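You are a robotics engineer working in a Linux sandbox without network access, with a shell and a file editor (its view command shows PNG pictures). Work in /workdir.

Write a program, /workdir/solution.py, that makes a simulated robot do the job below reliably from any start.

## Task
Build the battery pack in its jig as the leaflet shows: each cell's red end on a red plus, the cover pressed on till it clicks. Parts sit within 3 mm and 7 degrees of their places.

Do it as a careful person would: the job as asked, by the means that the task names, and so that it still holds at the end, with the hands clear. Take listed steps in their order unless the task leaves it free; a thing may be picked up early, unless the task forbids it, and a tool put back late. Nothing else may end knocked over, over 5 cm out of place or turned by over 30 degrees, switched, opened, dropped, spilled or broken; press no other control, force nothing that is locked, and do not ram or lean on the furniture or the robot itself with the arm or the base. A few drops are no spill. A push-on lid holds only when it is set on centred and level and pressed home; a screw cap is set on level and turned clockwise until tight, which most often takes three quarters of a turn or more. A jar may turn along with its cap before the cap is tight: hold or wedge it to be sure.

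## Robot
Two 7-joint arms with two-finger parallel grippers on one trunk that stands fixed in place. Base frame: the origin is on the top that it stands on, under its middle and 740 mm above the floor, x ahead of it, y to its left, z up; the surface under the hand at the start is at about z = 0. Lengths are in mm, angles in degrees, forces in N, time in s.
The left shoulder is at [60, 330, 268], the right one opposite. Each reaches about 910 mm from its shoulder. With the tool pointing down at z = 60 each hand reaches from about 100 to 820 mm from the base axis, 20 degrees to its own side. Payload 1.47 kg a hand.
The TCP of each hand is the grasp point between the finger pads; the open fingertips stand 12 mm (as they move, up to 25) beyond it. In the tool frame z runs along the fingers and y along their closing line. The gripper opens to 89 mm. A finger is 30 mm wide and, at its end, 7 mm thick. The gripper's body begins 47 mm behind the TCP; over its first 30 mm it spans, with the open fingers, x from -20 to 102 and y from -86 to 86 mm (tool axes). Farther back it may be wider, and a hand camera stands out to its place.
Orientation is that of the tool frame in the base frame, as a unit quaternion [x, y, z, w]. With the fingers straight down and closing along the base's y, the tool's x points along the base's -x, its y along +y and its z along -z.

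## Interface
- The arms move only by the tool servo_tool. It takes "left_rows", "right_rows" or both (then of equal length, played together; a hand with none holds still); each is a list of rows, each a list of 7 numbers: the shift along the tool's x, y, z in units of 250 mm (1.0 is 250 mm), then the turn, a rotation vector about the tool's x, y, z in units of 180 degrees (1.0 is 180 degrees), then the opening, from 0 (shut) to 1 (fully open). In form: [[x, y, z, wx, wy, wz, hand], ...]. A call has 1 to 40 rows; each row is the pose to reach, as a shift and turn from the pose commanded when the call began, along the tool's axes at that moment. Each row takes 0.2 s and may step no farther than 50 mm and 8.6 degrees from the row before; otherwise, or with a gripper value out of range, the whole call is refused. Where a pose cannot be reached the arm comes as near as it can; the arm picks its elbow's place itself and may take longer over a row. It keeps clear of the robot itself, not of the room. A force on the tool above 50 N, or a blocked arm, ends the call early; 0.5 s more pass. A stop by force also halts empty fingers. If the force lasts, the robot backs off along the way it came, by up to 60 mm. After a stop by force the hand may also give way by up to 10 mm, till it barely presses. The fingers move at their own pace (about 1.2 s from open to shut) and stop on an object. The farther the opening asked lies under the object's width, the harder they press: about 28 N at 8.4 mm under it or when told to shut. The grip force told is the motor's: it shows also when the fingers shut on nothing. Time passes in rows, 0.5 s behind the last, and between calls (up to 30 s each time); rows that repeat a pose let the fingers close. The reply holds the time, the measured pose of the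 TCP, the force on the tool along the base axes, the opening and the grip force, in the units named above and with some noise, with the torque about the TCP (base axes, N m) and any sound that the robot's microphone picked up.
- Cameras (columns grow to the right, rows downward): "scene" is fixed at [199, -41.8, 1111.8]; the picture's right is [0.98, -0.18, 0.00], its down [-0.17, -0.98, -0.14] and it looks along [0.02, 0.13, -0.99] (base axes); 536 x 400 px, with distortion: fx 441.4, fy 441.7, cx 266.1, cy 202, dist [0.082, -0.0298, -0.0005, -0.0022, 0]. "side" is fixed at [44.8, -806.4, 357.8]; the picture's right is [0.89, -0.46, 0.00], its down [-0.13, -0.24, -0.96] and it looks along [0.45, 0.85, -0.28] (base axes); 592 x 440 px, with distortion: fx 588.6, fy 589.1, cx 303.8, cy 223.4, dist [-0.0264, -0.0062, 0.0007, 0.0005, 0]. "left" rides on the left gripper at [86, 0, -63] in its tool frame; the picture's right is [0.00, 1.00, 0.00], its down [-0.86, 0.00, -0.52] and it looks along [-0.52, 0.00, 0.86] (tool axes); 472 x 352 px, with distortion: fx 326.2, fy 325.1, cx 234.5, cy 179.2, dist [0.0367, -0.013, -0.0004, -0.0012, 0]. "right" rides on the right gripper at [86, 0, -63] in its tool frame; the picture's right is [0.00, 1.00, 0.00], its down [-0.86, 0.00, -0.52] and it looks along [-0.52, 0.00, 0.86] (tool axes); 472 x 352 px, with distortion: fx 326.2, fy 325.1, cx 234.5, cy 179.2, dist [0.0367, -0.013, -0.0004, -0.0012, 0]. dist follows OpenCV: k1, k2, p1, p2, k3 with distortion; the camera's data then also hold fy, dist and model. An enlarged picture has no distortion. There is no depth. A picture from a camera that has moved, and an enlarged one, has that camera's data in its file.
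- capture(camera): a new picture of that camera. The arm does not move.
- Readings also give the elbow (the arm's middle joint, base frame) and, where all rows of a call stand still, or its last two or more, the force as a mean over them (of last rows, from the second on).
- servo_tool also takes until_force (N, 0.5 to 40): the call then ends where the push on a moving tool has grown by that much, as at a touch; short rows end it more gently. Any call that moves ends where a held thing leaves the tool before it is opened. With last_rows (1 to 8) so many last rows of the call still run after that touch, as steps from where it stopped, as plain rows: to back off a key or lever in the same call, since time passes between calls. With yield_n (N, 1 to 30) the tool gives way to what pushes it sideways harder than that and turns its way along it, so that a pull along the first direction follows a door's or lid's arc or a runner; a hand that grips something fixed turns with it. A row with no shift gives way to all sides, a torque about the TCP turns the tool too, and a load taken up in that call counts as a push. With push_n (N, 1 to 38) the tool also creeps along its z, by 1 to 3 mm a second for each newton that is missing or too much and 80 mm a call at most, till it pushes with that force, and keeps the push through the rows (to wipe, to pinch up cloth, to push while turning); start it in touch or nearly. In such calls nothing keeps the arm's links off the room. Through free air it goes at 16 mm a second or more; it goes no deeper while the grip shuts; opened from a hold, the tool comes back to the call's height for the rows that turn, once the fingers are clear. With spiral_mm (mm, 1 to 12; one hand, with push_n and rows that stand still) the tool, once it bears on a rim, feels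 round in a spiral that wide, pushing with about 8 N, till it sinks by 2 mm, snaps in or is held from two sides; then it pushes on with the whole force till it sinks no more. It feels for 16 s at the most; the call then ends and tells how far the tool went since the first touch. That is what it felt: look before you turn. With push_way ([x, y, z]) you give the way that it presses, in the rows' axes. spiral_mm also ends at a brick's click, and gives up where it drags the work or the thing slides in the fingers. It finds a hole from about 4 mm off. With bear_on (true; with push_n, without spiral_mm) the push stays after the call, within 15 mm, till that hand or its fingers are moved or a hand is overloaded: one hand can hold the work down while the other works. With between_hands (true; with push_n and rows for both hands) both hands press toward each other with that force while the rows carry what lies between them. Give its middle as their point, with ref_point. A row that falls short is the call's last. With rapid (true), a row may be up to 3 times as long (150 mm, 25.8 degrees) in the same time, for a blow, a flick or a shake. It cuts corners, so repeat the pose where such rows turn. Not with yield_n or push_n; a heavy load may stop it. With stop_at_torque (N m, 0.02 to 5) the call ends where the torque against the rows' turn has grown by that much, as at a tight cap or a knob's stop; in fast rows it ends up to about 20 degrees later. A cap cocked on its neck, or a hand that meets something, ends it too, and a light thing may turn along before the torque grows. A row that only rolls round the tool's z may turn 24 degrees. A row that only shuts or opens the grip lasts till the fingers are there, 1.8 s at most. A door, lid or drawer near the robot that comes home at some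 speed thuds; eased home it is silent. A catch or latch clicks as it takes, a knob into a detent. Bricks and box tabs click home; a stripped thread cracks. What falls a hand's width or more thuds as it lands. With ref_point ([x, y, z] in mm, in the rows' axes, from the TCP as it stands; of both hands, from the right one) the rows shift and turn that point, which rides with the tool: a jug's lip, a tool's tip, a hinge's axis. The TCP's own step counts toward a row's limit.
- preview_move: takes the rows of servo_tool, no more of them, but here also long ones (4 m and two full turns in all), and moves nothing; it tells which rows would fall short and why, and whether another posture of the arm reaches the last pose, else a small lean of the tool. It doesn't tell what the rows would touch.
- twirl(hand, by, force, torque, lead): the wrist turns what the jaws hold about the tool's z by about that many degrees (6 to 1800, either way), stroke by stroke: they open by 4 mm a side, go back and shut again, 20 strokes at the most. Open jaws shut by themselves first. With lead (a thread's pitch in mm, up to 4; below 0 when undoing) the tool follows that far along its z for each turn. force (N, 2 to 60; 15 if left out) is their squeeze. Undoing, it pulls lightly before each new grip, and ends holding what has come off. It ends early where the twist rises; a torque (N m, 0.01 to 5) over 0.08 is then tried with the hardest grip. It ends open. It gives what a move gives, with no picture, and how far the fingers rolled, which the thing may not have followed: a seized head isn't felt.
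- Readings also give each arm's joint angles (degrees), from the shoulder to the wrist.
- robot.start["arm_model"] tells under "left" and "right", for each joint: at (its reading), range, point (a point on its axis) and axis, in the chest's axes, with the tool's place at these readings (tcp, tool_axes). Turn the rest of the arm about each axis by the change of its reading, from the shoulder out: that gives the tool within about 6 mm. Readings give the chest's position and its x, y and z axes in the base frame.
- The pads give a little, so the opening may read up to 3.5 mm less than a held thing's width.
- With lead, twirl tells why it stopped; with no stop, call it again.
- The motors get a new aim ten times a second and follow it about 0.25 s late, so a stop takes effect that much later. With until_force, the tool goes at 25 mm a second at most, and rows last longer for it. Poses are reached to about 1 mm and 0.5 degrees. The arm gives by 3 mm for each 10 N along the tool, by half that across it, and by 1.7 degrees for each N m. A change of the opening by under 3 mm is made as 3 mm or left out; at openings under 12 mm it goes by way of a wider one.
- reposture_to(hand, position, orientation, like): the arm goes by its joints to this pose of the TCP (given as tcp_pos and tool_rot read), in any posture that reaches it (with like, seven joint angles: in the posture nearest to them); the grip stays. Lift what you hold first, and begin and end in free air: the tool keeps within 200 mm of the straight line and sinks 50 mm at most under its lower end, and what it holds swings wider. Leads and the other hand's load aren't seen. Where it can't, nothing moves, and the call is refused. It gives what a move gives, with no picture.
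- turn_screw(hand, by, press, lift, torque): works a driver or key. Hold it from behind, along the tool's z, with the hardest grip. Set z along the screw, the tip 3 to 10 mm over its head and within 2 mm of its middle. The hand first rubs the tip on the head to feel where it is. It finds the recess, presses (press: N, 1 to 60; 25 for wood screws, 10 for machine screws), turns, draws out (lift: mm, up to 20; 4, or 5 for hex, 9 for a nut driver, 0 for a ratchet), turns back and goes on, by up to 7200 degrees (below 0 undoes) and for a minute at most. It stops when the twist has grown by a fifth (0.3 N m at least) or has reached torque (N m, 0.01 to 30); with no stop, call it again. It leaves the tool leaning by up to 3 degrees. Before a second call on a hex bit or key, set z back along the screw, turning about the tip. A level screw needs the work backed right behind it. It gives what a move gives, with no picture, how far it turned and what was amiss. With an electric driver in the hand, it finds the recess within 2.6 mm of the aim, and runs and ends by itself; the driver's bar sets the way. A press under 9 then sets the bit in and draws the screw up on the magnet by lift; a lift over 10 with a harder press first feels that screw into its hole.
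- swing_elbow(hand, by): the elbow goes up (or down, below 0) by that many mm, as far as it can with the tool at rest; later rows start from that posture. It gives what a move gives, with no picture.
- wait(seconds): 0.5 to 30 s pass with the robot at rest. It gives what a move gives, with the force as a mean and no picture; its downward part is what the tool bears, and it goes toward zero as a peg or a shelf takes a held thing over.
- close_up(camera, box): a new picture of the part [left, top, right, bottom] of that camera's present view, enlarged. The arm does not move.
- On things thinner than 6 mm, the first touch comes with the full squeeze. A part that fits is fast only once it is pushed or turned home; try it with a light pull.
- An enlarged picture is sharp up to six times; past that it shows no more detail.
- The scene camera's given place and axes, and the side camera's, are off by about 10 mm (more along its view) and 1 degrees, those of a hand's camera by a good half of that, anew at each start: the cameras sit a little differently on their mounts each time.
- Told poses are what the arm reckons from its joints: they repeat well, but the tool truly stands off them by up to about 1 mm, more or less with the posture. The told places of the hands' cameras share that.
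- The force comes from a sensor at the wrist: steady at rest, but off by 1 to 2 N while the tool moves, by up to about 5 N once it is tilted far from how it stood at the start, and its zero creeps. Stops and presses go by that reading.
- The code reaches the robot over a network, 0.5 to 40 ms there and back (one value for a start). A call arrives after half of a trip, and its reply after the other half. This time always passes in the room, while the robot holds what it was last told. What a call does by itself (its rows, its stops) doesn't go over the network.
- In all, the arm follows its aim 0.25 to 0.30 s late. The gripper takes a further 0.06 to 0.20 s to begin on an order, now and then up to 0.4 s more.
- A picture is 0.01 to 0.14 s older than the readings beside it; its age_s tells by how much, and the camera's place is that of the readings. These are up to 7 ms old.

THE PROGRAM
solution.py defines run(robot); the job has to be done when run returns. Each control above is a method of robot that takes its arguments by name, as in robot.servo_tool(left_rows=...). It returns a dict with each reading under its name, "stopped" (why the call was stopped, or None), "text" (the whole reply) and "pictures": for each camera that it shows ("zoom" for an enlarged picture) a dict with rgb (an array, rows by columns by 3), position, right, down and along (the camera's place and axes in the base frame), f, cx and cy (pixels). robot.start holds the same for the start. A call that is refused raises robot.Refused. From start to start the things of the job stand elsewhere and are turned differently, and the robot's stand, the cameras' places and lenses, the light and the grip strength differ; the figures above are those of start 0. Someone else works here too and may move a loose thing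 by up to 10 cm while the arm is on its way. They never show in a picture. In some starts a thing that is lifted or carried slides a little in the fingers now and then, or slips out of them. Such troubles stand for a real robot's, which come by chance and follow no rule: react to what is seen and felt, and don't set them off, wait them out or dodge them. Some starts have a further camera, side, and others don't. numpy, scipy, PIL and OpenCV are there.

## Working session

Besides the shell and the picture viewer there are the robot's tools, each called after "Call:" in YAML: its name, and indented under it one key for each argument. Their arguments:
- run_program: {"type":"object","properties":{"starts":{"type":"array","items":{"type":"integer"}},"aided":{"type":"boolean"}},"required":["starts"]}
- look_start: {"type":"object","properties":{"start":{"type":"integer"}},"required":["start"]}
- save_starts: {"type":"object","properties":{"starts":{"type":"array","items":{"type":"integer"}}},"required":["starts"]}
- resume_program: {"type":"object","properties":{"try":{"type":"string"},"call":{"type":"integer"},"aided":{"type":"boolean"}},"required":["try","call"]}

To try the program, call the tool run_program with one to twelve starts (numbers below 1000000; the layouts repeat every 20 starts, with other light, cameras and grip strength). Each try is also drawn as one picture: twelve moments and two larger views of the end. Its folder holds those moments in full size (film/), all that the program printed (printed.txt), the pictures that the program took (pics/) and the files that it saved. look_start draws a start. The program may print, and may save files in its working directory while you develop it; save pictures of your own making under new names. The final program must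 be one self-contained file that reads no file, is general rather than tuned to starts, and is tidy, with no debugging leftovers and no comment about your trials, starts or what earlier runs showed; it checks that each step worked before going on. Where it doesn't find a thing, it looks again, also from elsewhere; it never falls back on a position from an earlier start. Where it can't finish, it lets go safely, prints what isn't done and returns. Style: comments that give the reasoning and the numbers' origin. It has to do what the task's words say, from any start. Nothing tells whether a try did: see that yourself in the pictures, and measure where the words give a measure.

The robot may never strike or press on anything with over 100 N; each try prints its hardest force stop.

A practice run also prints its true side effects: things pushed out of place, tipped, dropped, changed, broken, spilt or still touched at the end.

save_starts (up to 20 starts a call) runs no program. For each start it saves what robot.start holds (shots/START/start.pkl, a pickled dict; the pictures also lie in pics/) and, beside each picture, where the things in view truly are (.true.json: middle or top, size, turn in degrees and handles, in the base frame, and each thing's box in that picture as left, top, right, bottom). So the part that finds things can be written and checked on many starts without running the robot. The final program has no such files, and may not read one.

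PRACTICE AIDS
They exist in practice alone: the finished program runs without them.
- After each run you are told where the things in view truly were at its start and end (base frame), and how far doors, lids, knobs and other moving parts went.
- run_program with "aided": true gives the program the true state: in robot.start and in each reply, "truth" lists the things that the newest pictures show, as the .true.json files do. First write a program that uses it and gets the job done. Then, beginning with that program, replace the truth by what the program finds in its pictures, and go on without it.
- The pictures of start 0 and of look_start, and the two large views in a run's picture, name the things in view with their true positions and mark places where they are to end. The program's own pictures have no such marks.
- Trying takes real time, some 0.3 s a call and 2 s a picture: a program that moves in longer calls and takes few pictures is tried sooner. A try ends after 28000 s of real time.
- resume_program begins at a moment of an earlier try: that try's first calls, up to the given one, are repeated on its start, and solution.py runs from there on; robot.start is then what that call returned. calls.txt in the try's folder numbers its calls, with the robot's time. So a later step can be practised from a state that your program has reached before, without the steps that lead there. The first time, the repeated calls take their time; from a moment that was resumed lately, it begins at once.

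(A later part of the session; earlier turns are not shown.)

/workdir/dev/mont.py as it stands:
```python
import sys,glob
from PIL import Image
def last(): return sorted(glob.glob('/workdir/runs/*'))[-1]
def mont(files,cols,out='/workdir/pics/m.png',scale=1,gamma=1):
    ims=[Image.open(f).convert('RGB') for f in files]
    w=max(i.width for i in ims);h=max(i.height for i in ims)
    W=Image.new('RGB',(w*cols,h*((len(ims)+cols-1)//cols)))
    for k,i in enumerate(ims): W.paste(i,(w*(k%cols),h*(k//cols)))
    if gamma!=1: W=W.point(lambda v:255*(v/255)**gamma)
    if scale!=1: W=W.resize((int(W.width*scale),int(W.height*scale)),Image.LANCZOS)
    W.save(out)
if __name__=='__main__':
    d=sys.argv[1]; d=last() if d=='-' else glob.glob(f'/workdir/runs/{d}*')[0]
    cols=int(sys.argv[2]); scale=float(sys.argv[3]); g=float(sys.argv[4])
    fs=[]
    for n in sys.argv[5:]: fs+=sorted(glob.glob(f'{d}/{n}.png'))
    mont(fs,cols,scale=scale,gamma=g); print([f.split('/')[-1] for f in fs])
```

```bash
cd /workdir && cat > dev/ev.sh <<'E'
#!/bin/bash
# events around troubles: dev/ev.sh run [before]
grep -B${2:-2} -E 'TROUBLE|SLID' /workdir/runs/$1/calls.log | cut -c1-${3:-170}
E
chmod +x dev/ev.sh; for s in 3 16; do echo == $s; dev/ev.sh 010_start$s 3 | head -32; done; echo; grep '#' runs/010_start1/calls.log | sed -n '/far contact/,$p' | cut -c1-200 | head -70
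```

```text
== 3
   # grip cell 0.95 [-0.96 -0.47 -0.03  0.03  0.    0.53] 0.43 [-1.1  -0.23  0.  ] truth err [ 0.5 -0.4 -0.1] yaw -0.5 tilt 90
47 servo  t 55.4 [313.5, 85.7, 58.2] f [-0.2, 0.2, -0.6] w 64.8 25.4 q [59, 18, -1, 124, 0, 37, 139]  
48 servo  t 56.8 [313.2, 85.8, 98.5] f [-0.2, -0.1, -0.1] w 54.7 0.0 q [59, 13, -1, 123, 0, 43, 140] stopped in row 3 (right hand): the held thing left the tool; the comm
   # TROUBLE it slipped out of the fingers
--
121 wait {'seconds': 0.5} t 141.9 [308.8, 116.5, 144.2] f [-0.3, -0.1, 0.2] w 74.9 0.1 q [60, 13, 1, 115, 0, 52, 142]  
122 capture  
   # note [((0.92), [293.0, 215.0, 15.0], -81, 0)]
   # TROUBLE the cell is no longer where it was
--
178 wait {'seconds': 0.5} t 213.6 [269.9, 130.0, 380.0] f [0.0, 0.0, 0.2] w 88.8 0.0 q [43, 14, 19, 75, 9, 99, -117]  
179 capture  
   # note []
   # TROUBLE no loose cell was seen
--
203 wait {'seconds': 0.5} t 238.5 [329.7, -350.0, 379.8] f [0.0, -0.2, 0.5] w 88.8 0.1 q [-38, -52, 17, 132, 18, 89, 155]  
204 capture  
   # note []
   # TROUBLE no loose cell was seen
--
228 wait {'seconds': 0.5} t 263.0 [269.7, 130.0, 380.3] f [0.2, -0.1, 0.0] w 88.8 0.0 q [48, 14, 14, 75, 10, 99, -118]  
229 capture  
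   # note []
   # TROUBLE no loose cell was seen
--
253 wait {'seconds': 0.5} t 288.2 [330.0, -349.7, 379.4] f [0.2, -0.2, 0.4] w 88.8 0.1 q [-38, -51, 18, 132, 18, 89, 156]  
254 capture  
   # note []
   # TROUBLE no loose cell was seen
--
278 wait {'seconds': 0.5} t 312.9 [269.9, 129.8, 379.9] f [0.3, 0.0, 0.2] w 88.8 0.1 q [47, 14, 15, 75, 10, 99, -118]  
279 capture  
== 16
49 repos  t 64.5 [202.2, 58.4, 98.3] f [0.5, 0.0, -0.4] w 64.8 25.1 q [70, 1, 0, 139, 0, 40, 151]  
50 wait {'seconds': 0.5} t 65.5 [202.2, 58.7, 98.1] f [0.5, 0.1, -0.5] w 64.8 24.5 q [70, 2, 0, 139, 0, 40, 151]  
51 close_u {'box': [77, 115, 394, 352]} 
   # SLID 2.1486620197778152 0.08163265306122448 [ 0.48  0.04  0.04 -0.02  0.    0.02]
--
79 servo  t 97.2 [207.9, 217.4, 58.5] f [0.1, 0.2, -0.9] w 65.2 24.6 q [74, 31, 1, 104, -1, 45, 157]  
80 servo  t 98.4 [208.1, 217.7, 98.7] f [0.1, -0.2, -0.9] w 65.2 24.5 q [74, 27, 1, 103, 0, 50, 156]  
81 repos  t 100.0 [214.8, 48.5, 103.9] f [0.0, -0.1, -0.6] w 54.8 0.0 q [68, 0, 0, 140, 0, 40, 149] stopped (right hand): the held thing left the tool; the commanded pose
   # TROUBLE it slipped out of the fingers
--
   # near cell 0.97 truth err [ 0.2 -0.2  0.3] yaw -0.3 tilt 90
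95 servo  t 115.6 [191.9, 315.6, 55.1] f [0.2, 0.1, -0.4] w 28.0 0.0 q [78, 48, 2, 74, -1, 57, 70]  
96 servo {'until_force': 5} t 117.6 [192.1, 317.4, 40.0] f [-0.6, 1.3, 4.2] w 28.0 0.0 q [78, 50, 2, 74, -1, 56, 70]  
   # TROUBLE the fingers met something on their way to the cell
--
225 wait {'seconds': 0.5} t 270.0 [203.2, 40.9, 138.2] f [0.1, -0.3, -0.5] w 74.8 0.0 q [66, -6, 2, 140, 0, 46, -30]  
226 capture  
   # note [((0.5), [398.0, -74.0, 15.0], 150, 0)]
   # TROUBLE the cell is no longer where it was
--
231 capture  
   # note [((0.74), [416.0, -60.0, 9.0], 157, 0)]
   # ===== the cell in bay 4
   # TROUBLE the cell lies out of reach
--
240 wait {'seconds': 0.5} t 282.9 [411.7, -51.3, 144.2] f [-0.1, 0.0, -0.6] w 74.8 0.1 q [52, 2, -14, 129, 0, 49, -119]  
241 capture  
   # note [((0.85), [412.0, -59.0, 15.0], -22, 0)]
   # TROUBLE the cell is no longer where it was
--
246 capture  
   # note [((0.86), [415.0, -59.0, 9.0], -22, 0)]

   # ===== the far contact strip
   # note [((0.75), [342.0, 129.0, 20.0], 100, 0), ((0.57), [383.0, 136.0, 20.0], 97, 0)]
   # near contact strip 0.97 truth err [ 0.5 -0.7  0. ] yaw -179.4 tilt 0
   # grip contact strip 0.54 [-0.13 -0.97 -0.   -0.03  0.   -0.03] 0.85 [-0.59 -3.15  2.55] truth err [ 1.2 -1.1 -0.4] yaw -179.4 tilt 0
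   # SLID 1.705807421953817 0.504424778761062 [ 0.01 -0.14 -0.   -0.38  0.   -0.12]
   # hand contact strip 0.66 [-0.47 -0.7  -2.82  0.11  3.06  0.89] 1.71 [-0.47 -2.82  3.06] truth err [ 1.5 -0.4  2.2] yaw 178.9 tilt 0
   # SLID 2.776726789436523 0.6991150442477876 [-0.   -0.06 -0.   -0.05  0.    0.12]
   # hand contact strip 0.75 [ 0.16 -0.06 -1.54  0.18  4.34  0.26] 2.78 [ 0.16 -1.54  4.34] truth err [ 1.8 -1.9  3.2] yaw 179.2 tilt 3
   # lowered 0.0 0 [-0.38  0.85  9.92] [0.7 0.3 0.9]
   # lowered 0.0 0.9 [-0.03  1.1  10.12] [0.1 0.3 0.9]
   # lowered 0.0 -0.9 [-0.51  0.31 10.44] [2.6 1.3 0.1]
   # lowered 1.5 0 [1.58 0.46 9.82] [ 2.4 -0.7  0. ]
   # lowered -1.5 0 [-1.01  0.57  9.91] [ 2.8 -0.3  0.2]
   # lowered 0.0 1.8 [-0.2   1.33  9.82] [-0.5 -0.3  1.5]
   # lowered 0.0 -1.8 [ 0.37 -1.3  17.62] [ 0.8 -0.2 -0.1]
   # seated contact strip 0.73 [-0.45  2.54  0.28  1.87 -5.36  0.55] truth err [ 1.  -3.4 -5.7] yaw -178.9 tilt 9
   # ===== the near contact strip
   # note [((0.72), [382.0, 137.0, 20.0], 100, 0)]
   # near contact strip 0.96 truth err [0.1 0.1 0. ] yaw -179.4 tilt 0
   # grip contact strip 0.57 [-0.27 -0.7  -0.   -0.24 -0.   -0.15] 0.37 [-0.3  -2.41  2.83] truth err [ 0.4 -0.3 -0.2] yaw -179.4 tilt 0
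   # SLID 15.603935706705228 0.6132075471698113 [-0.02 -0.15 -0.01 -0.33  0.   -0.29]
   # hand contact strip 0.7 [-0.75 -0.59  0.69  0.28 15.81  0.84] 15.6 [-0.75  0.69 15.81] truth err [ 1.7 -1.4 -0.8] yaw 179.0 tilt 0
   # hand contact strip 0.75 [-0.04 -0.07 -0.    0.09 -0.    0.14] 2.35 [ 0.14 -0.45  2.66] truth err [ 1.  -0.5 -1.4] yaw 179.3 tilt 16
   # lowered 0.0 0 [-0.16  0.33 12.59] [ 2.7 -0.6  0.8]
   # lowered 0.0 0.9 [-0.23  1.49 12.7 ] [0.3 0.  1.3]
   # lowered 0.0 -0.9 [-0.49  0.28 12.92] [ 3.2  1.  -0.1]
   # lowered 1.5 0 [ 1.1   0.68 12.69] [ 2.7 -0.7  0.2]
   # lowered -1.5 0 [-1.62  0.83 12.39] [1.  0.5 1. ]
   # lowered 0.0 1.8 [-0.39  1.68 12.48] [-0.4 -0.4  1.1]
   # lowered 0.0 -1.8 [ 0.03 -0.13 12.9 ] [ 5.3  0.8 -1. ]
   # seated contact strip 0.8 [ 0.8   0.75  1.36  0.85 -2.84  0.4 ] truth err [ 1.4 -2.5 -4.6] yaw -179.0 tilt 7
   # ===== the circuit board
   # note [((0.48), [501.0, -409.0, 7.0], -77, 0)]
   # near circuit board 0.47 truth err [  2.9 -12.3  -0.5] yaw 0.7 tilt 0
   # grip circuit board 0.17 [-0.36 -0.27 -0.08  0.5   0.01 -0.93] 0.56 [-0.19 -0.56  0.46] truth err [  2.2 -11.6  -0.5] yaw 1.8 tilt 0
   # SLID 19.43176343298089 0.17142857142857143 [-0.16  0.11 -0.07  0.01  0.01 -0.21]
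   # hand circuit board 0.24 [-3.16 -0.34  3.03  0.39 10.7   1.  ] 19.43 [-3.16  3.03 10.7 ] truth err [ 1.8 -9.6 -8.1] yaw 0.7 tilt 1
   # SLID 1.7794805156604134 0.13186813186813187 [-0.03 -0.14  0.    0.07 -0.01  0.18]
   # hand circuit board 0.19 [ 1.71 -0.17 -0.04  0.17 -0.68  0.48] 1.78 [ 1.71 -0.04 -0.68] truth err [ 1.7 -9.3 -9.5] yaw 0.3 tilt 11
   # lowered 0.0 0 [-0.46  0.47 -1.01] [ 0.4 -0.2  2.6]
   # seated circuit board 0.44 [-4.08 -1.26  2.44  0.49  5.08  1.2 ] truth err [ 0.9 -6.  -0.6] yaw 0.9 tilt 5
   # ===== the release button
   # note [((0.86), [375.0, -19.0, 23.0], 18, 0)]
   # near release button 0.93 truth err [-0.3  0.4 -0. ] yaw -179.9 tilt 0
   # grip release button 0.94 [-1.19 -0.94 -0.02 -0.86 -0.   -0.29] 0.56 [-3.46  0.99  3.54] truth err [-0.1  1.  -0.1] yaw -179.7 tilt 0
   # hand release button 0.89 [-0.08 -0.04 -0.   -0.01 -0.   -0.05] 0.59 [-1.41  0.22  2.6 ] truth err [-0.9 -0.2 -0.4] yaw -179.5 tilt 0
   # hand release button 0.89 [ 0.01 -0.01  0.   -0.01  0.   -0.03] 0.61 [-0.76 -0.2   1.95] truth err [-1.6 -0.3  0.2] yaw -179.5 tilt 0
   # lowered 0.0 0 [-1.48  0.87 23.03] [1.1 2.4 2.7]
   # lowered 0.0 0.9 [-0.65  0.94 21.43] [0.8 2.4 1.4]
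   # lowered 0.0 -0.9 [-1.06 -0.92 19.73] [1.2 1.9 1. ]
   # lowered 1.5 0 [-0.26  1.   20.22] [-0.1  4.2  2. ]
   # lowered -1.5 0 [-1.74 -1.1  18.02] [0.7 3.2 2.2]
   # lowered 0.0 1.8 [-0.18  1.52 20.61] [-0.4  3.3  2.6]
   # lowered 0.0 -1.8 [-1.1  -2.54 18.93] [0.1 4.8 2.7]
   # seated release button 0.0 [0. 0. 0. 0. 0. 0.] truth err [  8.1 -29.2  15.1] yaw -175.4 tilt 53
   # ===== the cover
   # note [((0.78), [206.0, -316.0, 21.0], -75, 0)]
   # TROUBLE the cover is no longer where it was
   # note [((0.82), [206.0, -314.0, 21.0], -75, 0)]
   # ===== the cover
   # note [((0.81), [206.0, -315.0, 21.0], -75, 0)]
   # near cover 0.79 truth err [-0.3 -0.1 -0. ] yaw 179.7 tilt 0
   # TROUBLE the fingers did not close on the cover
   # note [((0.8), [206.0, -315.0, 21.0], -75, 0)]
   # ===== the cover
   # note [((0.81), [205.0, -314.0, 21.0], -75, 0)]
   # near cover 0.82 truth err [-0.4 -0.2 -0. ] yaw -179.3 tilt 0
   # TROUBLE the fingers did not close on the cover
   # note [((0.81), [205.0, -314.0, 21.0], -75, 0)]
   # ===== the cover
```

View /workdir/runs/010_start3/film.png

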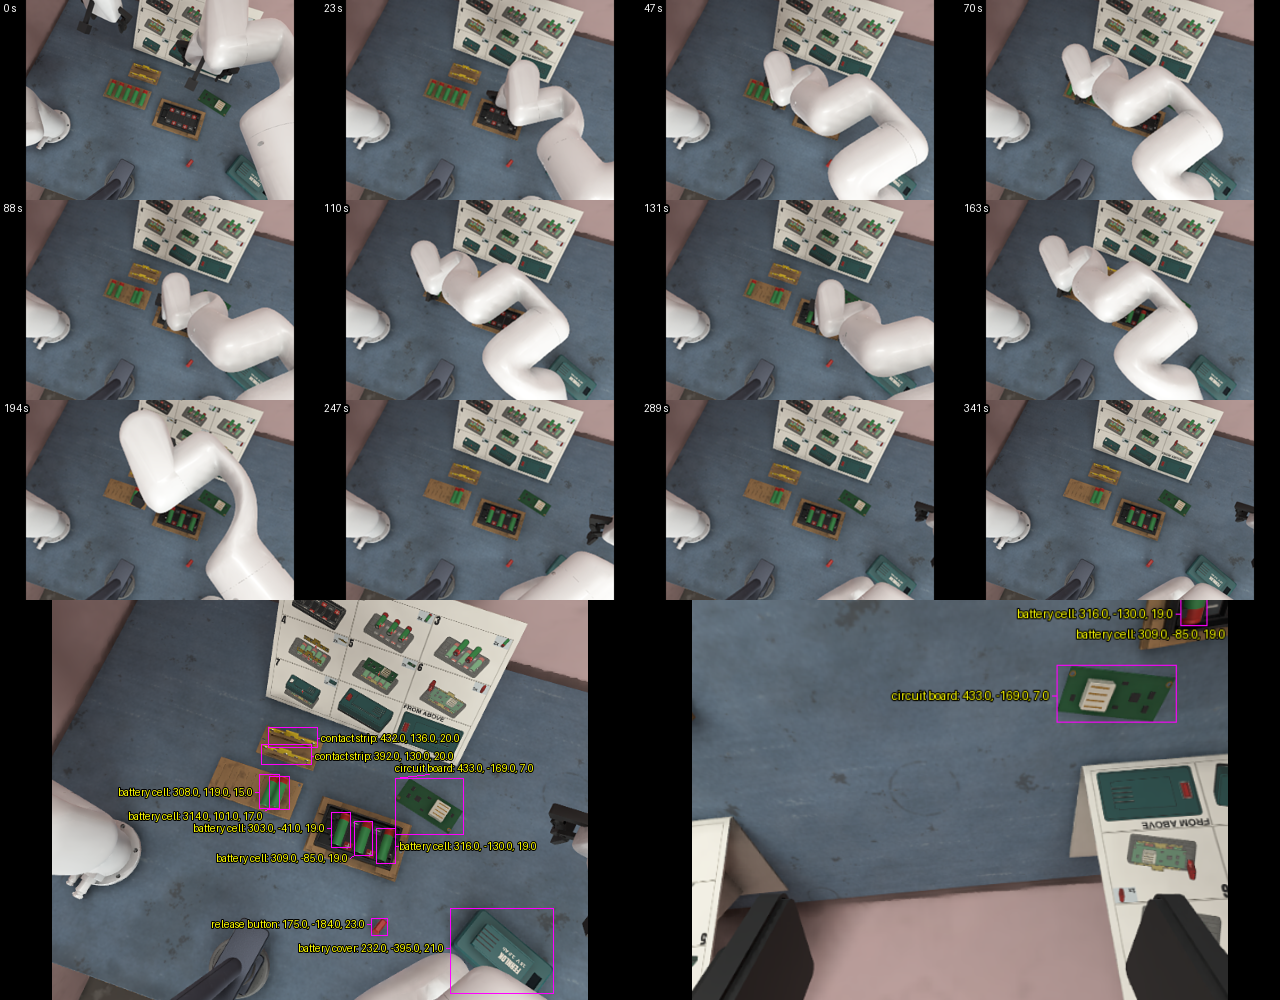

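```bash
cd /workdir && ls runs/010_start1/fit* | tr '\n' ' ' | sed 's/runs\/010_start1\///g'; python3 - <<'E'
import sys,glob; sys.path.insert(0,'dev')
from mont import mont
f=sorted(glob.glob('runs/010_start1/fit*'))
mont([f[i] for i in (26,27,28,29,35,36,37,39,41,42,43,45)],4)
E
grep -B3 'did not close' runs/010_start1/calls.log | head -4 | cut -c1-150; sed -n '/bay 4/,$p' runs/010_start0/calls.log | head -24 | cut -c1-250
```

```text
fit040_near.png fit046_grip.png fit051_hand.png fit054_hand.png fit064_seated.png fit072_near.png fit078_grip.png fit083_hand.png fit086_hand.png fit096_seated.png fit104_near.png fit110_grip.png fit115_hand.png fit118_hand.png fit128_seated.png fit136_near.png fit142_grip.png fit147_hand.png fit150_hand.png fit160_seated.png fit168_near.png fit174_grip.png fit179_hand.png fit182_hand.png fit192_seated.png fit200_near.png fit206_grip.png fit211_hand.png fit214_hand.png fit242_seated.png fit250_near.png fit256_grip.png fit261_hand.png fit264_hand.png fit292_seated.png fit300_near.png fit306_grip.png fit315_hand.png fit318_hand.png fit328_seated.png fit336_near.png fit342_grip.png fit347_hand.png fit350_hand.png fit378_seated.png fit499_near.png fit582_near.png fit665_near.png fit748_near.png fit831_near.png fits.pkl 501 servo {'until_force': 5} t 630.5 [213.2, -344.3, 54.3] f [0.5, 0.2, 0.6] w 62.0 0.0 q [57, -19, -49, 164, 152, -32, 109]  
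502 servo  t 631.9 [213.5, -344.2, 54.4] f [0.2, 0.5, 0.5] w 46.0 18.2 q [57, -19, -49, 164, 152, -32, 109]  
503 wait {'seconds': 0.5} t 632.9 [213.5, -344.1, 54.4] f [0.9, 0.5, 0.6] w 46.0 17.7 q [57, -19, -49, 164, 152, -32, 109]  
   # TROUBLE the fingers did not close on the cover
   # ===== the cell in bay 4
161 servo  t 183.5 [257.2, 87.3, 157.7] f [-0.2, 0.2, -0.1] w 74.8 0.1 q [68, 3, -3, 125, 0, 51, -35]  
162 servo  t 184.2 [257.1, 87.3, 157.7] f [-0.3, 0.4, -0.1] w 74.8 0.1 q [68, 3, -3, 125, 0, 51, -35]  
163 servo  t 185.8 [257.2, 87.3, 157.6] f [-0.1, 0.4, -0.2] w 28.8 0.1 q [68, 3, -3, 125, 0, 51, -35]  
164 servo  t 186.5 [257.2, 87.3, 157.6] f [-0.3, 0.2, -0.1] w 28.8 0.1 q [68, 3, -3, 125, 0, 51, -35]  
165 servo  t 188.1 [257.2, 87.3, 157.6] f [-0.2, 0.2, -0.2] w 74.8 0.1 q [68, 3, -3, 125, 0, 51, -35]  
166 servo  t 189.4 [257.2, 87.3, 157.5] f [-0.2, 0.2, -0.1] w 28.3 0.1 q [68, 3, -3, 125, 0, 51, -35]  
167 servo  t 190.2 [257.2, 87.3, 157.5] f [-0.2, 0.3, -0.1] w 28.3 0.1 q [68, 3, -3, 125, 0, 51, -35]  
168 servo  t 191.5 [257.2, 87.3, 157.4] f [-0.2, 0.3, -0.2] w 74.8 0.2 q [68, 3, -3, 125, 0, 51, -35]  
   # TROUBLE the cell lies out of reach
169 servo  t 192.5 [257.2, 87.2, 157.3] f [-0.2, 0.2, -0.3] w 80.8 0.0 q [68, 3, -3, 125, 0, 51, -35]  
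170 servo  t 193.2 [257.4, 87.7, 170.0] f [-0.2, 0.4, -0.1] w 80.8 0.1 q [68, 2, -3, 124, 0, 53, -35]  
171 servo  t 194.2 [257.4, 87.7, 170.1] f [-0.1, 0.2, -0.3] w 88.8 0.2 q [68, 2, -3, 124, 0, 53, -35]  
172 wait {'seconds': 0.5} t 195.2 [257.4, 87.7, 170.0] f [-0.1, 0.3, -0.2] w 88.8 0.1 q [68, 2, -3, 124, 0, 53, -35]  
173 capture  
   # note [((0.5), [344.0, -179.0, 15.0], -93, 0)]
   # ===== the cell in bay 4
174 servo  t 196.4 [257.4, 87.7, 170.0] f [0.0, 0.3, -0.2] w 74.8 0.1 q [68, 2, -3, 124, 0, 53, -35]  
175 repos  t 198.2 [344.4, -178.9, 144.2] f [-0.1, 0.4, -0.1] w 74.8 0.1 q [28, -22, 0, 154, 0, 48, -59]  
176 preview  every row is in reach
177 wait {'seconds': 0.5} t 199.2 [343.5, -179.1, 144.0] f [-0.2, 0.3, 0.0] w 74.8 0.1 q [28, -22, 0, 154, 0, 48, -58]  
178 capture  
   # note []
   # TROUBLE the cell is no longer where it was
```

View /workdir/pics/m.png

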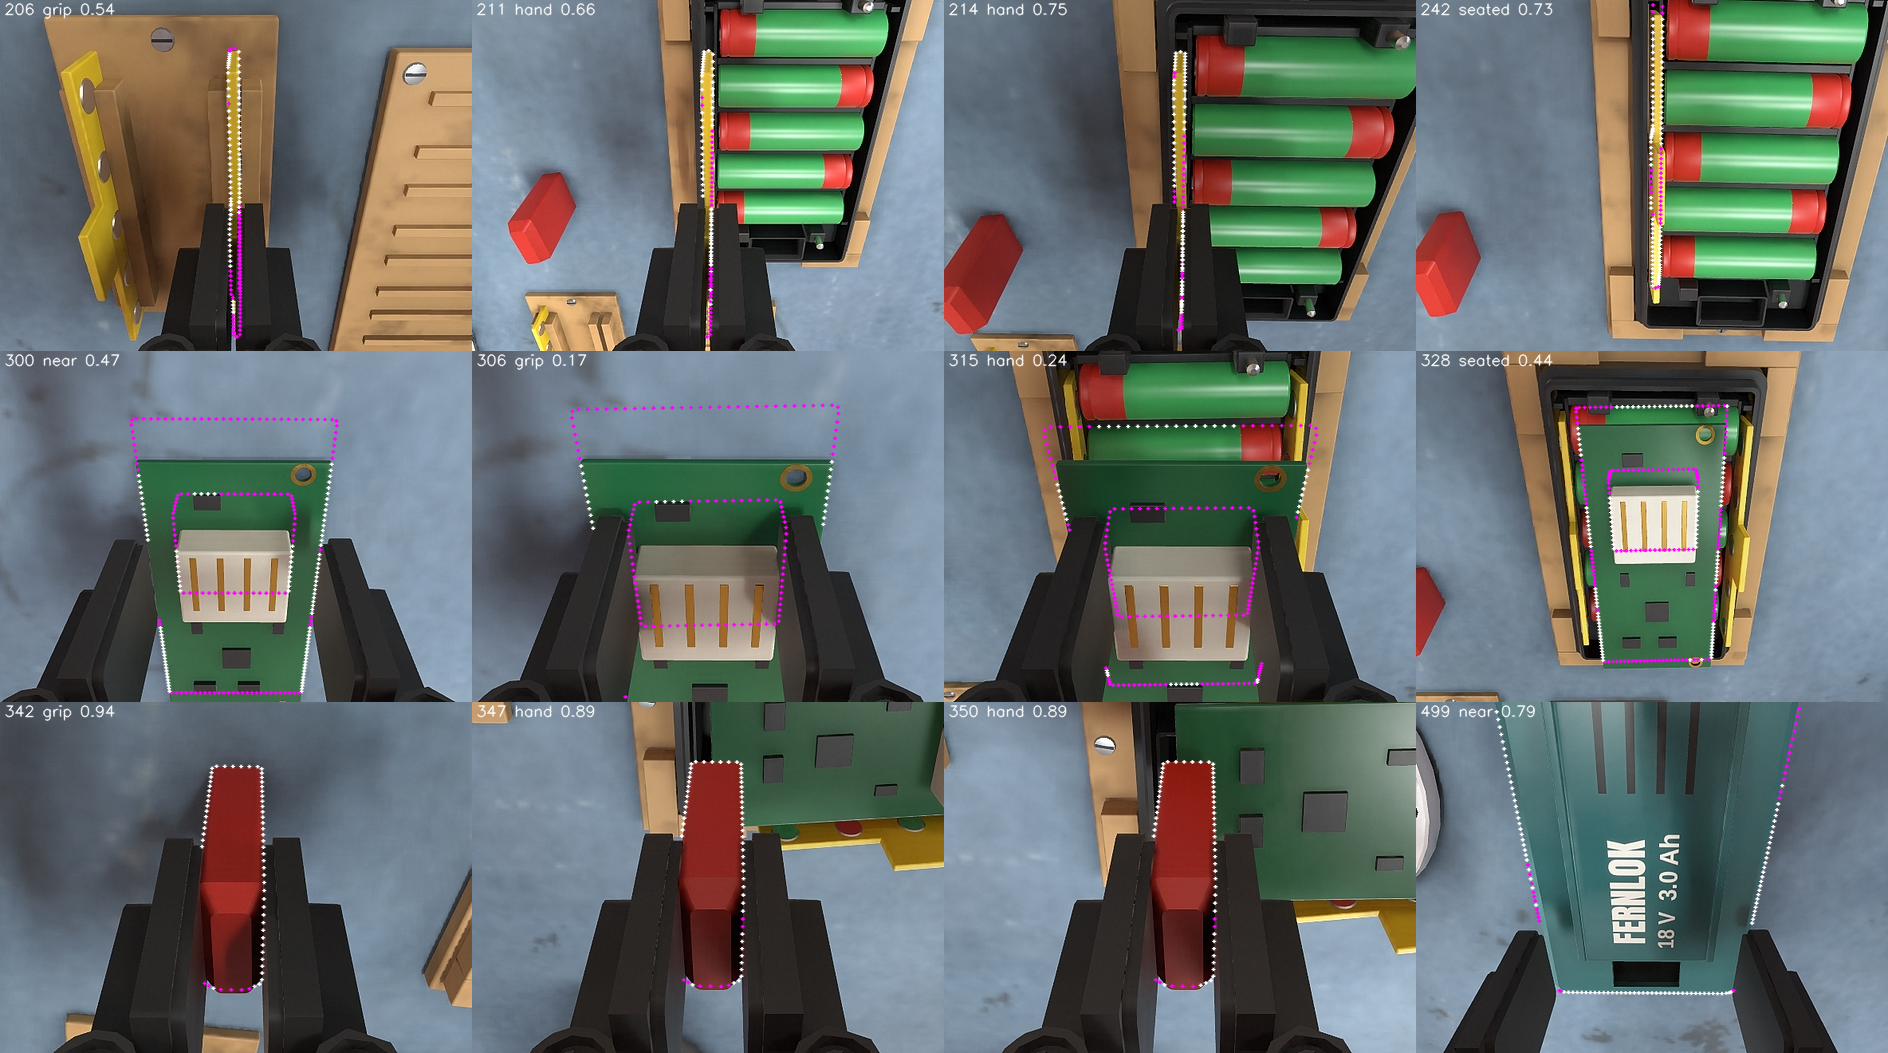

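```bash
cd /workdir && ls && wc -l src/*.py dev/harness.py && cat src/10_head.py src/20_arm.py
```

```text
__pycache__
dev
pics
runs
shots
solution.py
src
start0
  102 src/10_head.py
  189 src/20_arm.py
  148 src/30_pictures.py
  161 src/40_parts.py
   66 src/50_jig.py
  133 src/60_room.py
  319 src/70_job.py
   56 dev/harness.py
 1174 total
"""Builds the battery pack in its jig, in the leaflet's order.

Three cells, the two cells between them, two contact strips, the circuit board, the
release button, the cover.  The right arm does all of it with its own camera: the bench
stands in a corner, where the left arm has no room for its elbow.

Lengths are in mm, angles in degrees, forces in N; a pose is a 4 x 4 matrix.  Sizes of the
parts were triangulated from enlarged hand-camera pictures and are good to about 0.3 mm.
"""
import itertools
import math
from collections import namedtuple

import cv2
import numpy as np
from scipy.optimize import least_squares
from scipy.spatial.transform import Rotation


class Trouble(Exception):
    """A step went wrong, but may be tried again."""


class Dropped(Trouble):
    """The fingers lost a part."""


class GiveUp(Exception):
    """The job cannot be finished."""


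# ----------------------------------------------------------------------------- geometry

def rot(axis, degrees):
    """Rotation matrix about 'x', 'y' or 'z'."""
    c, s = math.cos(math.radians(degrees)), math.sin(math.radians(degrees))
    return np.array({'x': [[1, 0, 0], [0, c, -s], [0, s, c]],
                     'y': [[c, 0, s], [0, 1, 0], [-s, 0, c]],
                     'z': [[c, -s, 0], [s, c, 0], [0, 0, 1]]}[axis], float)


def pose(place=(0, 0, 0), turn=None):
    matrix = np.eye(4)
    matrix[:3, 3] = place
    if turn is not None:
        matrix[:3, :3] = turn
    return matrix


def inverse(matrix):
    return pose(-matrix[:3, :3].T @ matrix[:3, 3], matrix[:3, :3].T)


def carried(matrix, points):
    return np.asarray(points, float) @ matrix[:3, :3].T + matrix[:3, 3]


def raised(matrix, height):
    return pose((0, 0, height)) @ matrix


def nudge(six):
    """Pose from a shift and a rotation vector."""
    return pose(six[:3], Rotation.from_rotvec(six[3:], degrees=True).as_matrix())


def six_of(matrix):
    return np.r_[matrix[:3, 3], Rotation.from_matrix(matrix[:3, :3]).as_rotvec(degrees=True)]


def apart(first, second):
    """Distance and angle between two poses."""
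    six = six_of(inverse(first) @ second)
    return np.linalg.norm(six[:3]), np.linalg.norm(six[3:])


def heading(matrix):
    return math.degrees(math.atan2(matrix[1, 0], matrix[0, 0]))


def slant(matrix):
    """Angle between a pose's z axis and the vertical."""
    return math.degrees(math.acos(min(1.0, abs(matrix[2, 2]))))


def wrap(degrees):
    return (degrees + 180) % 360 - 180


def unit(vector):
    return vector / np.linalg.norm(vector)


def corners(low, high):
    return np.array(list(itertools.product(*zip(low, high))), float)


def downward(yaw, pitch=0.0):
    """Tool turn with the fingers down and the camera looking toward the heading yaw;
    a pitch swings fingers and camera further that way."""
    return rot('z', yaw) @ rot('y', -pitch) @ np.diag([-1.0, 1.0, -1.0])


# ---------------------------------------------------------------------------------- arm

FULL_OPENING = 89.0


def tip_reach(opening):
    """How far the fingertips stand beyond the TCP.  They swing on links of 55 mm, which
    matches touches on the bench at nine openings to 0.3 mm."""
    return 25.2 - 55 + math.sqrt(55 ** 2 - ((opening - 18) / 2) ** 2)


def finger_boxes(opening):
    """Pads, their backing bars and the links, as (low, high) in the tool frame."""
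    tip, half = tip_reach(opening), opening / 2
    boxes = []
    for x, inner, outer, back, front in ((16, 0, 6.2, 40, 0), (8, 6, 12.5, 40, 7), (14, 2, 20, 60, 36)):
        boxes.append(((-x, half + inner, tip - back), (x, half + outer, tip - front)))
        boxes.append(((-x, -half - outer, tip - back), (x, -half - inner, tip - front)))
    return boxes


def hand_boxes(opening):
    """The gripper with its camera and the wrist, as (low, high) in the tool frame."""
    half = opening / 2
    return finger_boxes(opening) + [
        ((-10, -half - 42, -77), (10, half + 42, -50)),    # outer links
        ((-22, -50, -150), (22, 50, -47)),                 # body
        ((20, -22, -125), (102, 22, -47)),                 # camera
        ((-60, -16, -125), (-20, 16, -85)),                # the far end of its bracket
        ((-45, -45, -270), (45, 45, -150))]                # wrist


class Kinematics:
    """Closed form for this arm: three joints meet in the shoulder, two in the wrist, and
    the last axis stands beside the wrist.  The link sizes come from the robot's model."""

    def __init__(self, start, side):
        model = start['arm_model'][side]
        chest = pose(start['chest position'], np.array(start['chest axes']).T)
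        moved, points, axes = chest, [], []
        for angle, point, axis in zip(model['at'], model['point'], model['axis']):
            points.append(carried(moved, point))
            axes.append(moved[:3, :3] @ axis)
            to_zero = nudge(np.r_[0, 0, 0, -angle * unit(np.array(axis))])
            moved = moved @ pose(point) @ to_zero @ inverse(pose(point))
        self.shoulder = points[0]
        self.upper, self.fore = points[3] - points[0], points[4] - points[3]
        self.hand = carried(moved, model['tcp']) - points[4]
        self.signs = np.array([np.sign(axis[2 - k % 2]) for k, axis in enumerate(axes)])
        self.limits = np.array(model['range'])
        self.tool = np.diag([-1.0, -1.0, 1.0])      # the tool's axes with all joints at zero

    def forward(self, joints):
        """Tool pose, elbow and wrist."""
        q = joints * self.signs
        turn = rot('z', q[0]) @ rot('y', q[1]) @ rot('z', q[2])
        elbow = self.shoulder + turn @ self.upper
        turn = turn @ rot('y', q[3])
        wrist = elbow + turn @ self.fore
        turn = turn @ rot('z', q[4]) @ rot('y', q[5])
        return pose(wrist + turn @ self.hand, turn @ rot('z', q[6]) @ self.tool), elbow, wrist

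    def postures(self, tool):
        """Joint angles that reach a tool pose, for every 4 degrees of the last joint."""
        def frame(first, second):
            normal = unit(np.cross(first, second))
            return np.c_[unit(first), normal, np.cross(unit(first), normal)]

        def angle(sine, cosine):
            return math.degrees(math.atan2(sine, cosine))

        a, b = np.linalg.norm(self.upper), np.linalg.norm(self.fore)
        straight = angle(*self.upper[::2]) - angle(*self.fore[::2])
        outward = self.tool.T @ tool[:3, :3].T @ np.r_[tool[:2, 3] - self.shoulder[:2], 0]
        flat = -angle(outward[1], outward[0])      # puts the whole arm into one upright plane
        found = []
        for q7 in np.arange(flat % 4 - 176, 176, 4):
            wrist_turn = tool[:3, :3] @ self.tool @ rot('z', -q7)
            span = tool[:3, 3] - wrist_turn @ self.hand - self.shoulder
            bend = (span @ span - a * a - b * b) / (2 * a * b)
            if abs(bend) > 1:
                continue
            q4 = straight + math.degrees(math.acos(bend))
            own_span, own_axis = self.upper + rot('y', q4) @ self.fore, rot('y', q4)[:, 2]
            # The forearm's axis lies on a cone about the span, and square to joint 6.
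            along, hinge = unit(span), wrist_turn[:, 1]
            cone = own_axis @ unit(own_span)
            across = hinge - (hinge @ along) * along
            share = -cone * (hinge @ along) / (math.sqrt(1 - cone ** 2) * np.linalg.norm(across) + 1e-9)
            if abs(share) > 1:
                continue
            for sign in (1, -1):
                aside = share * unit(across) + sign * math.sqrt(1 - share ** 2) * np.cross(along, unit(across))
                turn = frame(along, aside) @ frame(own_span, own_axis).T
                rest = (turn @ rot('y', q4)).T @ wrist_turn
                q5, q6 = angle(-rest[0, 1], rest[1, 1]), angle(-rest[2, 0], rest[2, 2])
                q1, q3 = angle(turn[1, 2], turn[0, 2]), angle(turn[2, 1], -turn[2, 0])
                q2 = angle(math.hypot(turn[0, 2], turn[1, 2]), turn[2, 2])
                for shoulder in ((q1, q2, q3), (wrap(q1 + 180), -q2, wrap(q3 + 180))):
                    joints = np.array([*shoulder, q4, q5, q6, q7]) * self.signs
                    if self.margins(joints).min() > 2:
                        found.append(joints)
        return found

    def margins(self, joints):
        return np.minimum(joints - self.limits[:, 0], self.limits[:, 1] - joints)


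class Arm:
    """One arm: keeps the commanded pose, from which the rows of a call are counted."""

    def __init__(self, robot, side):
        self.robot, self.side = robot, side
        self.kinematics = Kinematics(robot.start, side)
        self.read(robot.start)
        self.aim, self.aim_opening = self.tool, FULL_OPENING
        self.held_width = None

    def read(self, reply):
        side = self.side
        self.reply = reply
        self.tool = pose(reply[side + '_tcp_pos'], Rotation.from_quat(reply[side + '_tool_rot']).as_matrix())
        self.joints = np.array(reply[side + '_joint angles'], float)
        self.force = np.array(reply[side + '_force'], float)
        self.opening = float(reply[side + '_gripper_width'])

    def rows_to(self, goal, step):
        six = six_of(inverse(self.aim) @ goal)
        count = max(1, math.ceil(np.linalg.norm(six[:3]) / step), math.ceil(np.linalg.norm(six[3:]) / 8))
        row = np.r_[six[:3] / 250, six[3:] / 180] / count
        return [[*map(float, row * k), self.aim_opening / FULL_OPENING] for k in range(1, count + 1)]

    def servo(self, rows, **options):
        self.read(self.robot.servo_tool(**{self.side + '_rows': rows}, **options))
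        self.check_load()

    def check_load(self):
        """Fingers that shut on by themselves have lost what they held."""
        if self.held_width and (self.opening < self.held_width - 1.6 or 'left the tool' in self.reply['text']):
            self.aim, self.held_width = self.tool, None
            raise Dropped('it slipped out of the fingers')

    def line(self, goal, step=30.0, until=None):
        """Straight move, step mm a row; until is the push that ends it.  True on arrival."""
        origin = self.aim
        step = max(step, apart(origin, goal)[0] / 39)
        self.servo(self.rows_to(goal, step), **({'until_force': until} if until else {}))
        distance, angle = apart(self.tool, goal)
        stopped = self.reply['stopped'] or ''
        if not stopped and distance < 3 and angle < 2:      # thrice the arm's stated scatter
            self.aim = goal
            return True
        self.aim = self.tool
        if "on the row's line" in stopped:
            way = six_of(inverse(origin) @ goal)
            got = six_of(inverse(origin) @ self.tool)[:3] @ way[:3] / max(way[:3] @ way[:3], 1e-6)
            self.aim = origin @ nudge(way * got)
        return False

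    def can_reach(self, goal):
        """Asks the robot whether a straight move would be cut short by a limit or its own body."""
        reply = self.robot.preview_move(**{self.side + '_rows': self.rows_to(goal, 20)})
        return 'would fall short' not in reply['text']

    def set_opening(self, opening):
        self.aim_opening, self.held_width = float(np.clip(opening, 0, FULL_OPENING)), None
        self.servo(self.rows_to(self.aim, 1))

    def jump(self, joints):
        """Moves along the straight line in joint space.  False if the robot refuses."""
        goal = self.kinematics.forward(joints)[0]
        try:
            self.read(self.robot.reposture_to(
                hand=self.side, position=goal[:3, 3].tolist(), like=joints.tolist(),
                orientation=Rotation.from_matrix(goal[:3, :3]).as_quat().tolist()))
        except self.robot.Refused:
            return False
        self.aim = goal
        self.check_load()
        if self.reply['stopped']:
            self.aim = self.tool
            raise Trouble('the move was stopped: ' + self.reply['stopped'])
        return True

    def rest(self):
        self.read(self.robot.wait(seconds=0.5))
        self.check_load()
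```

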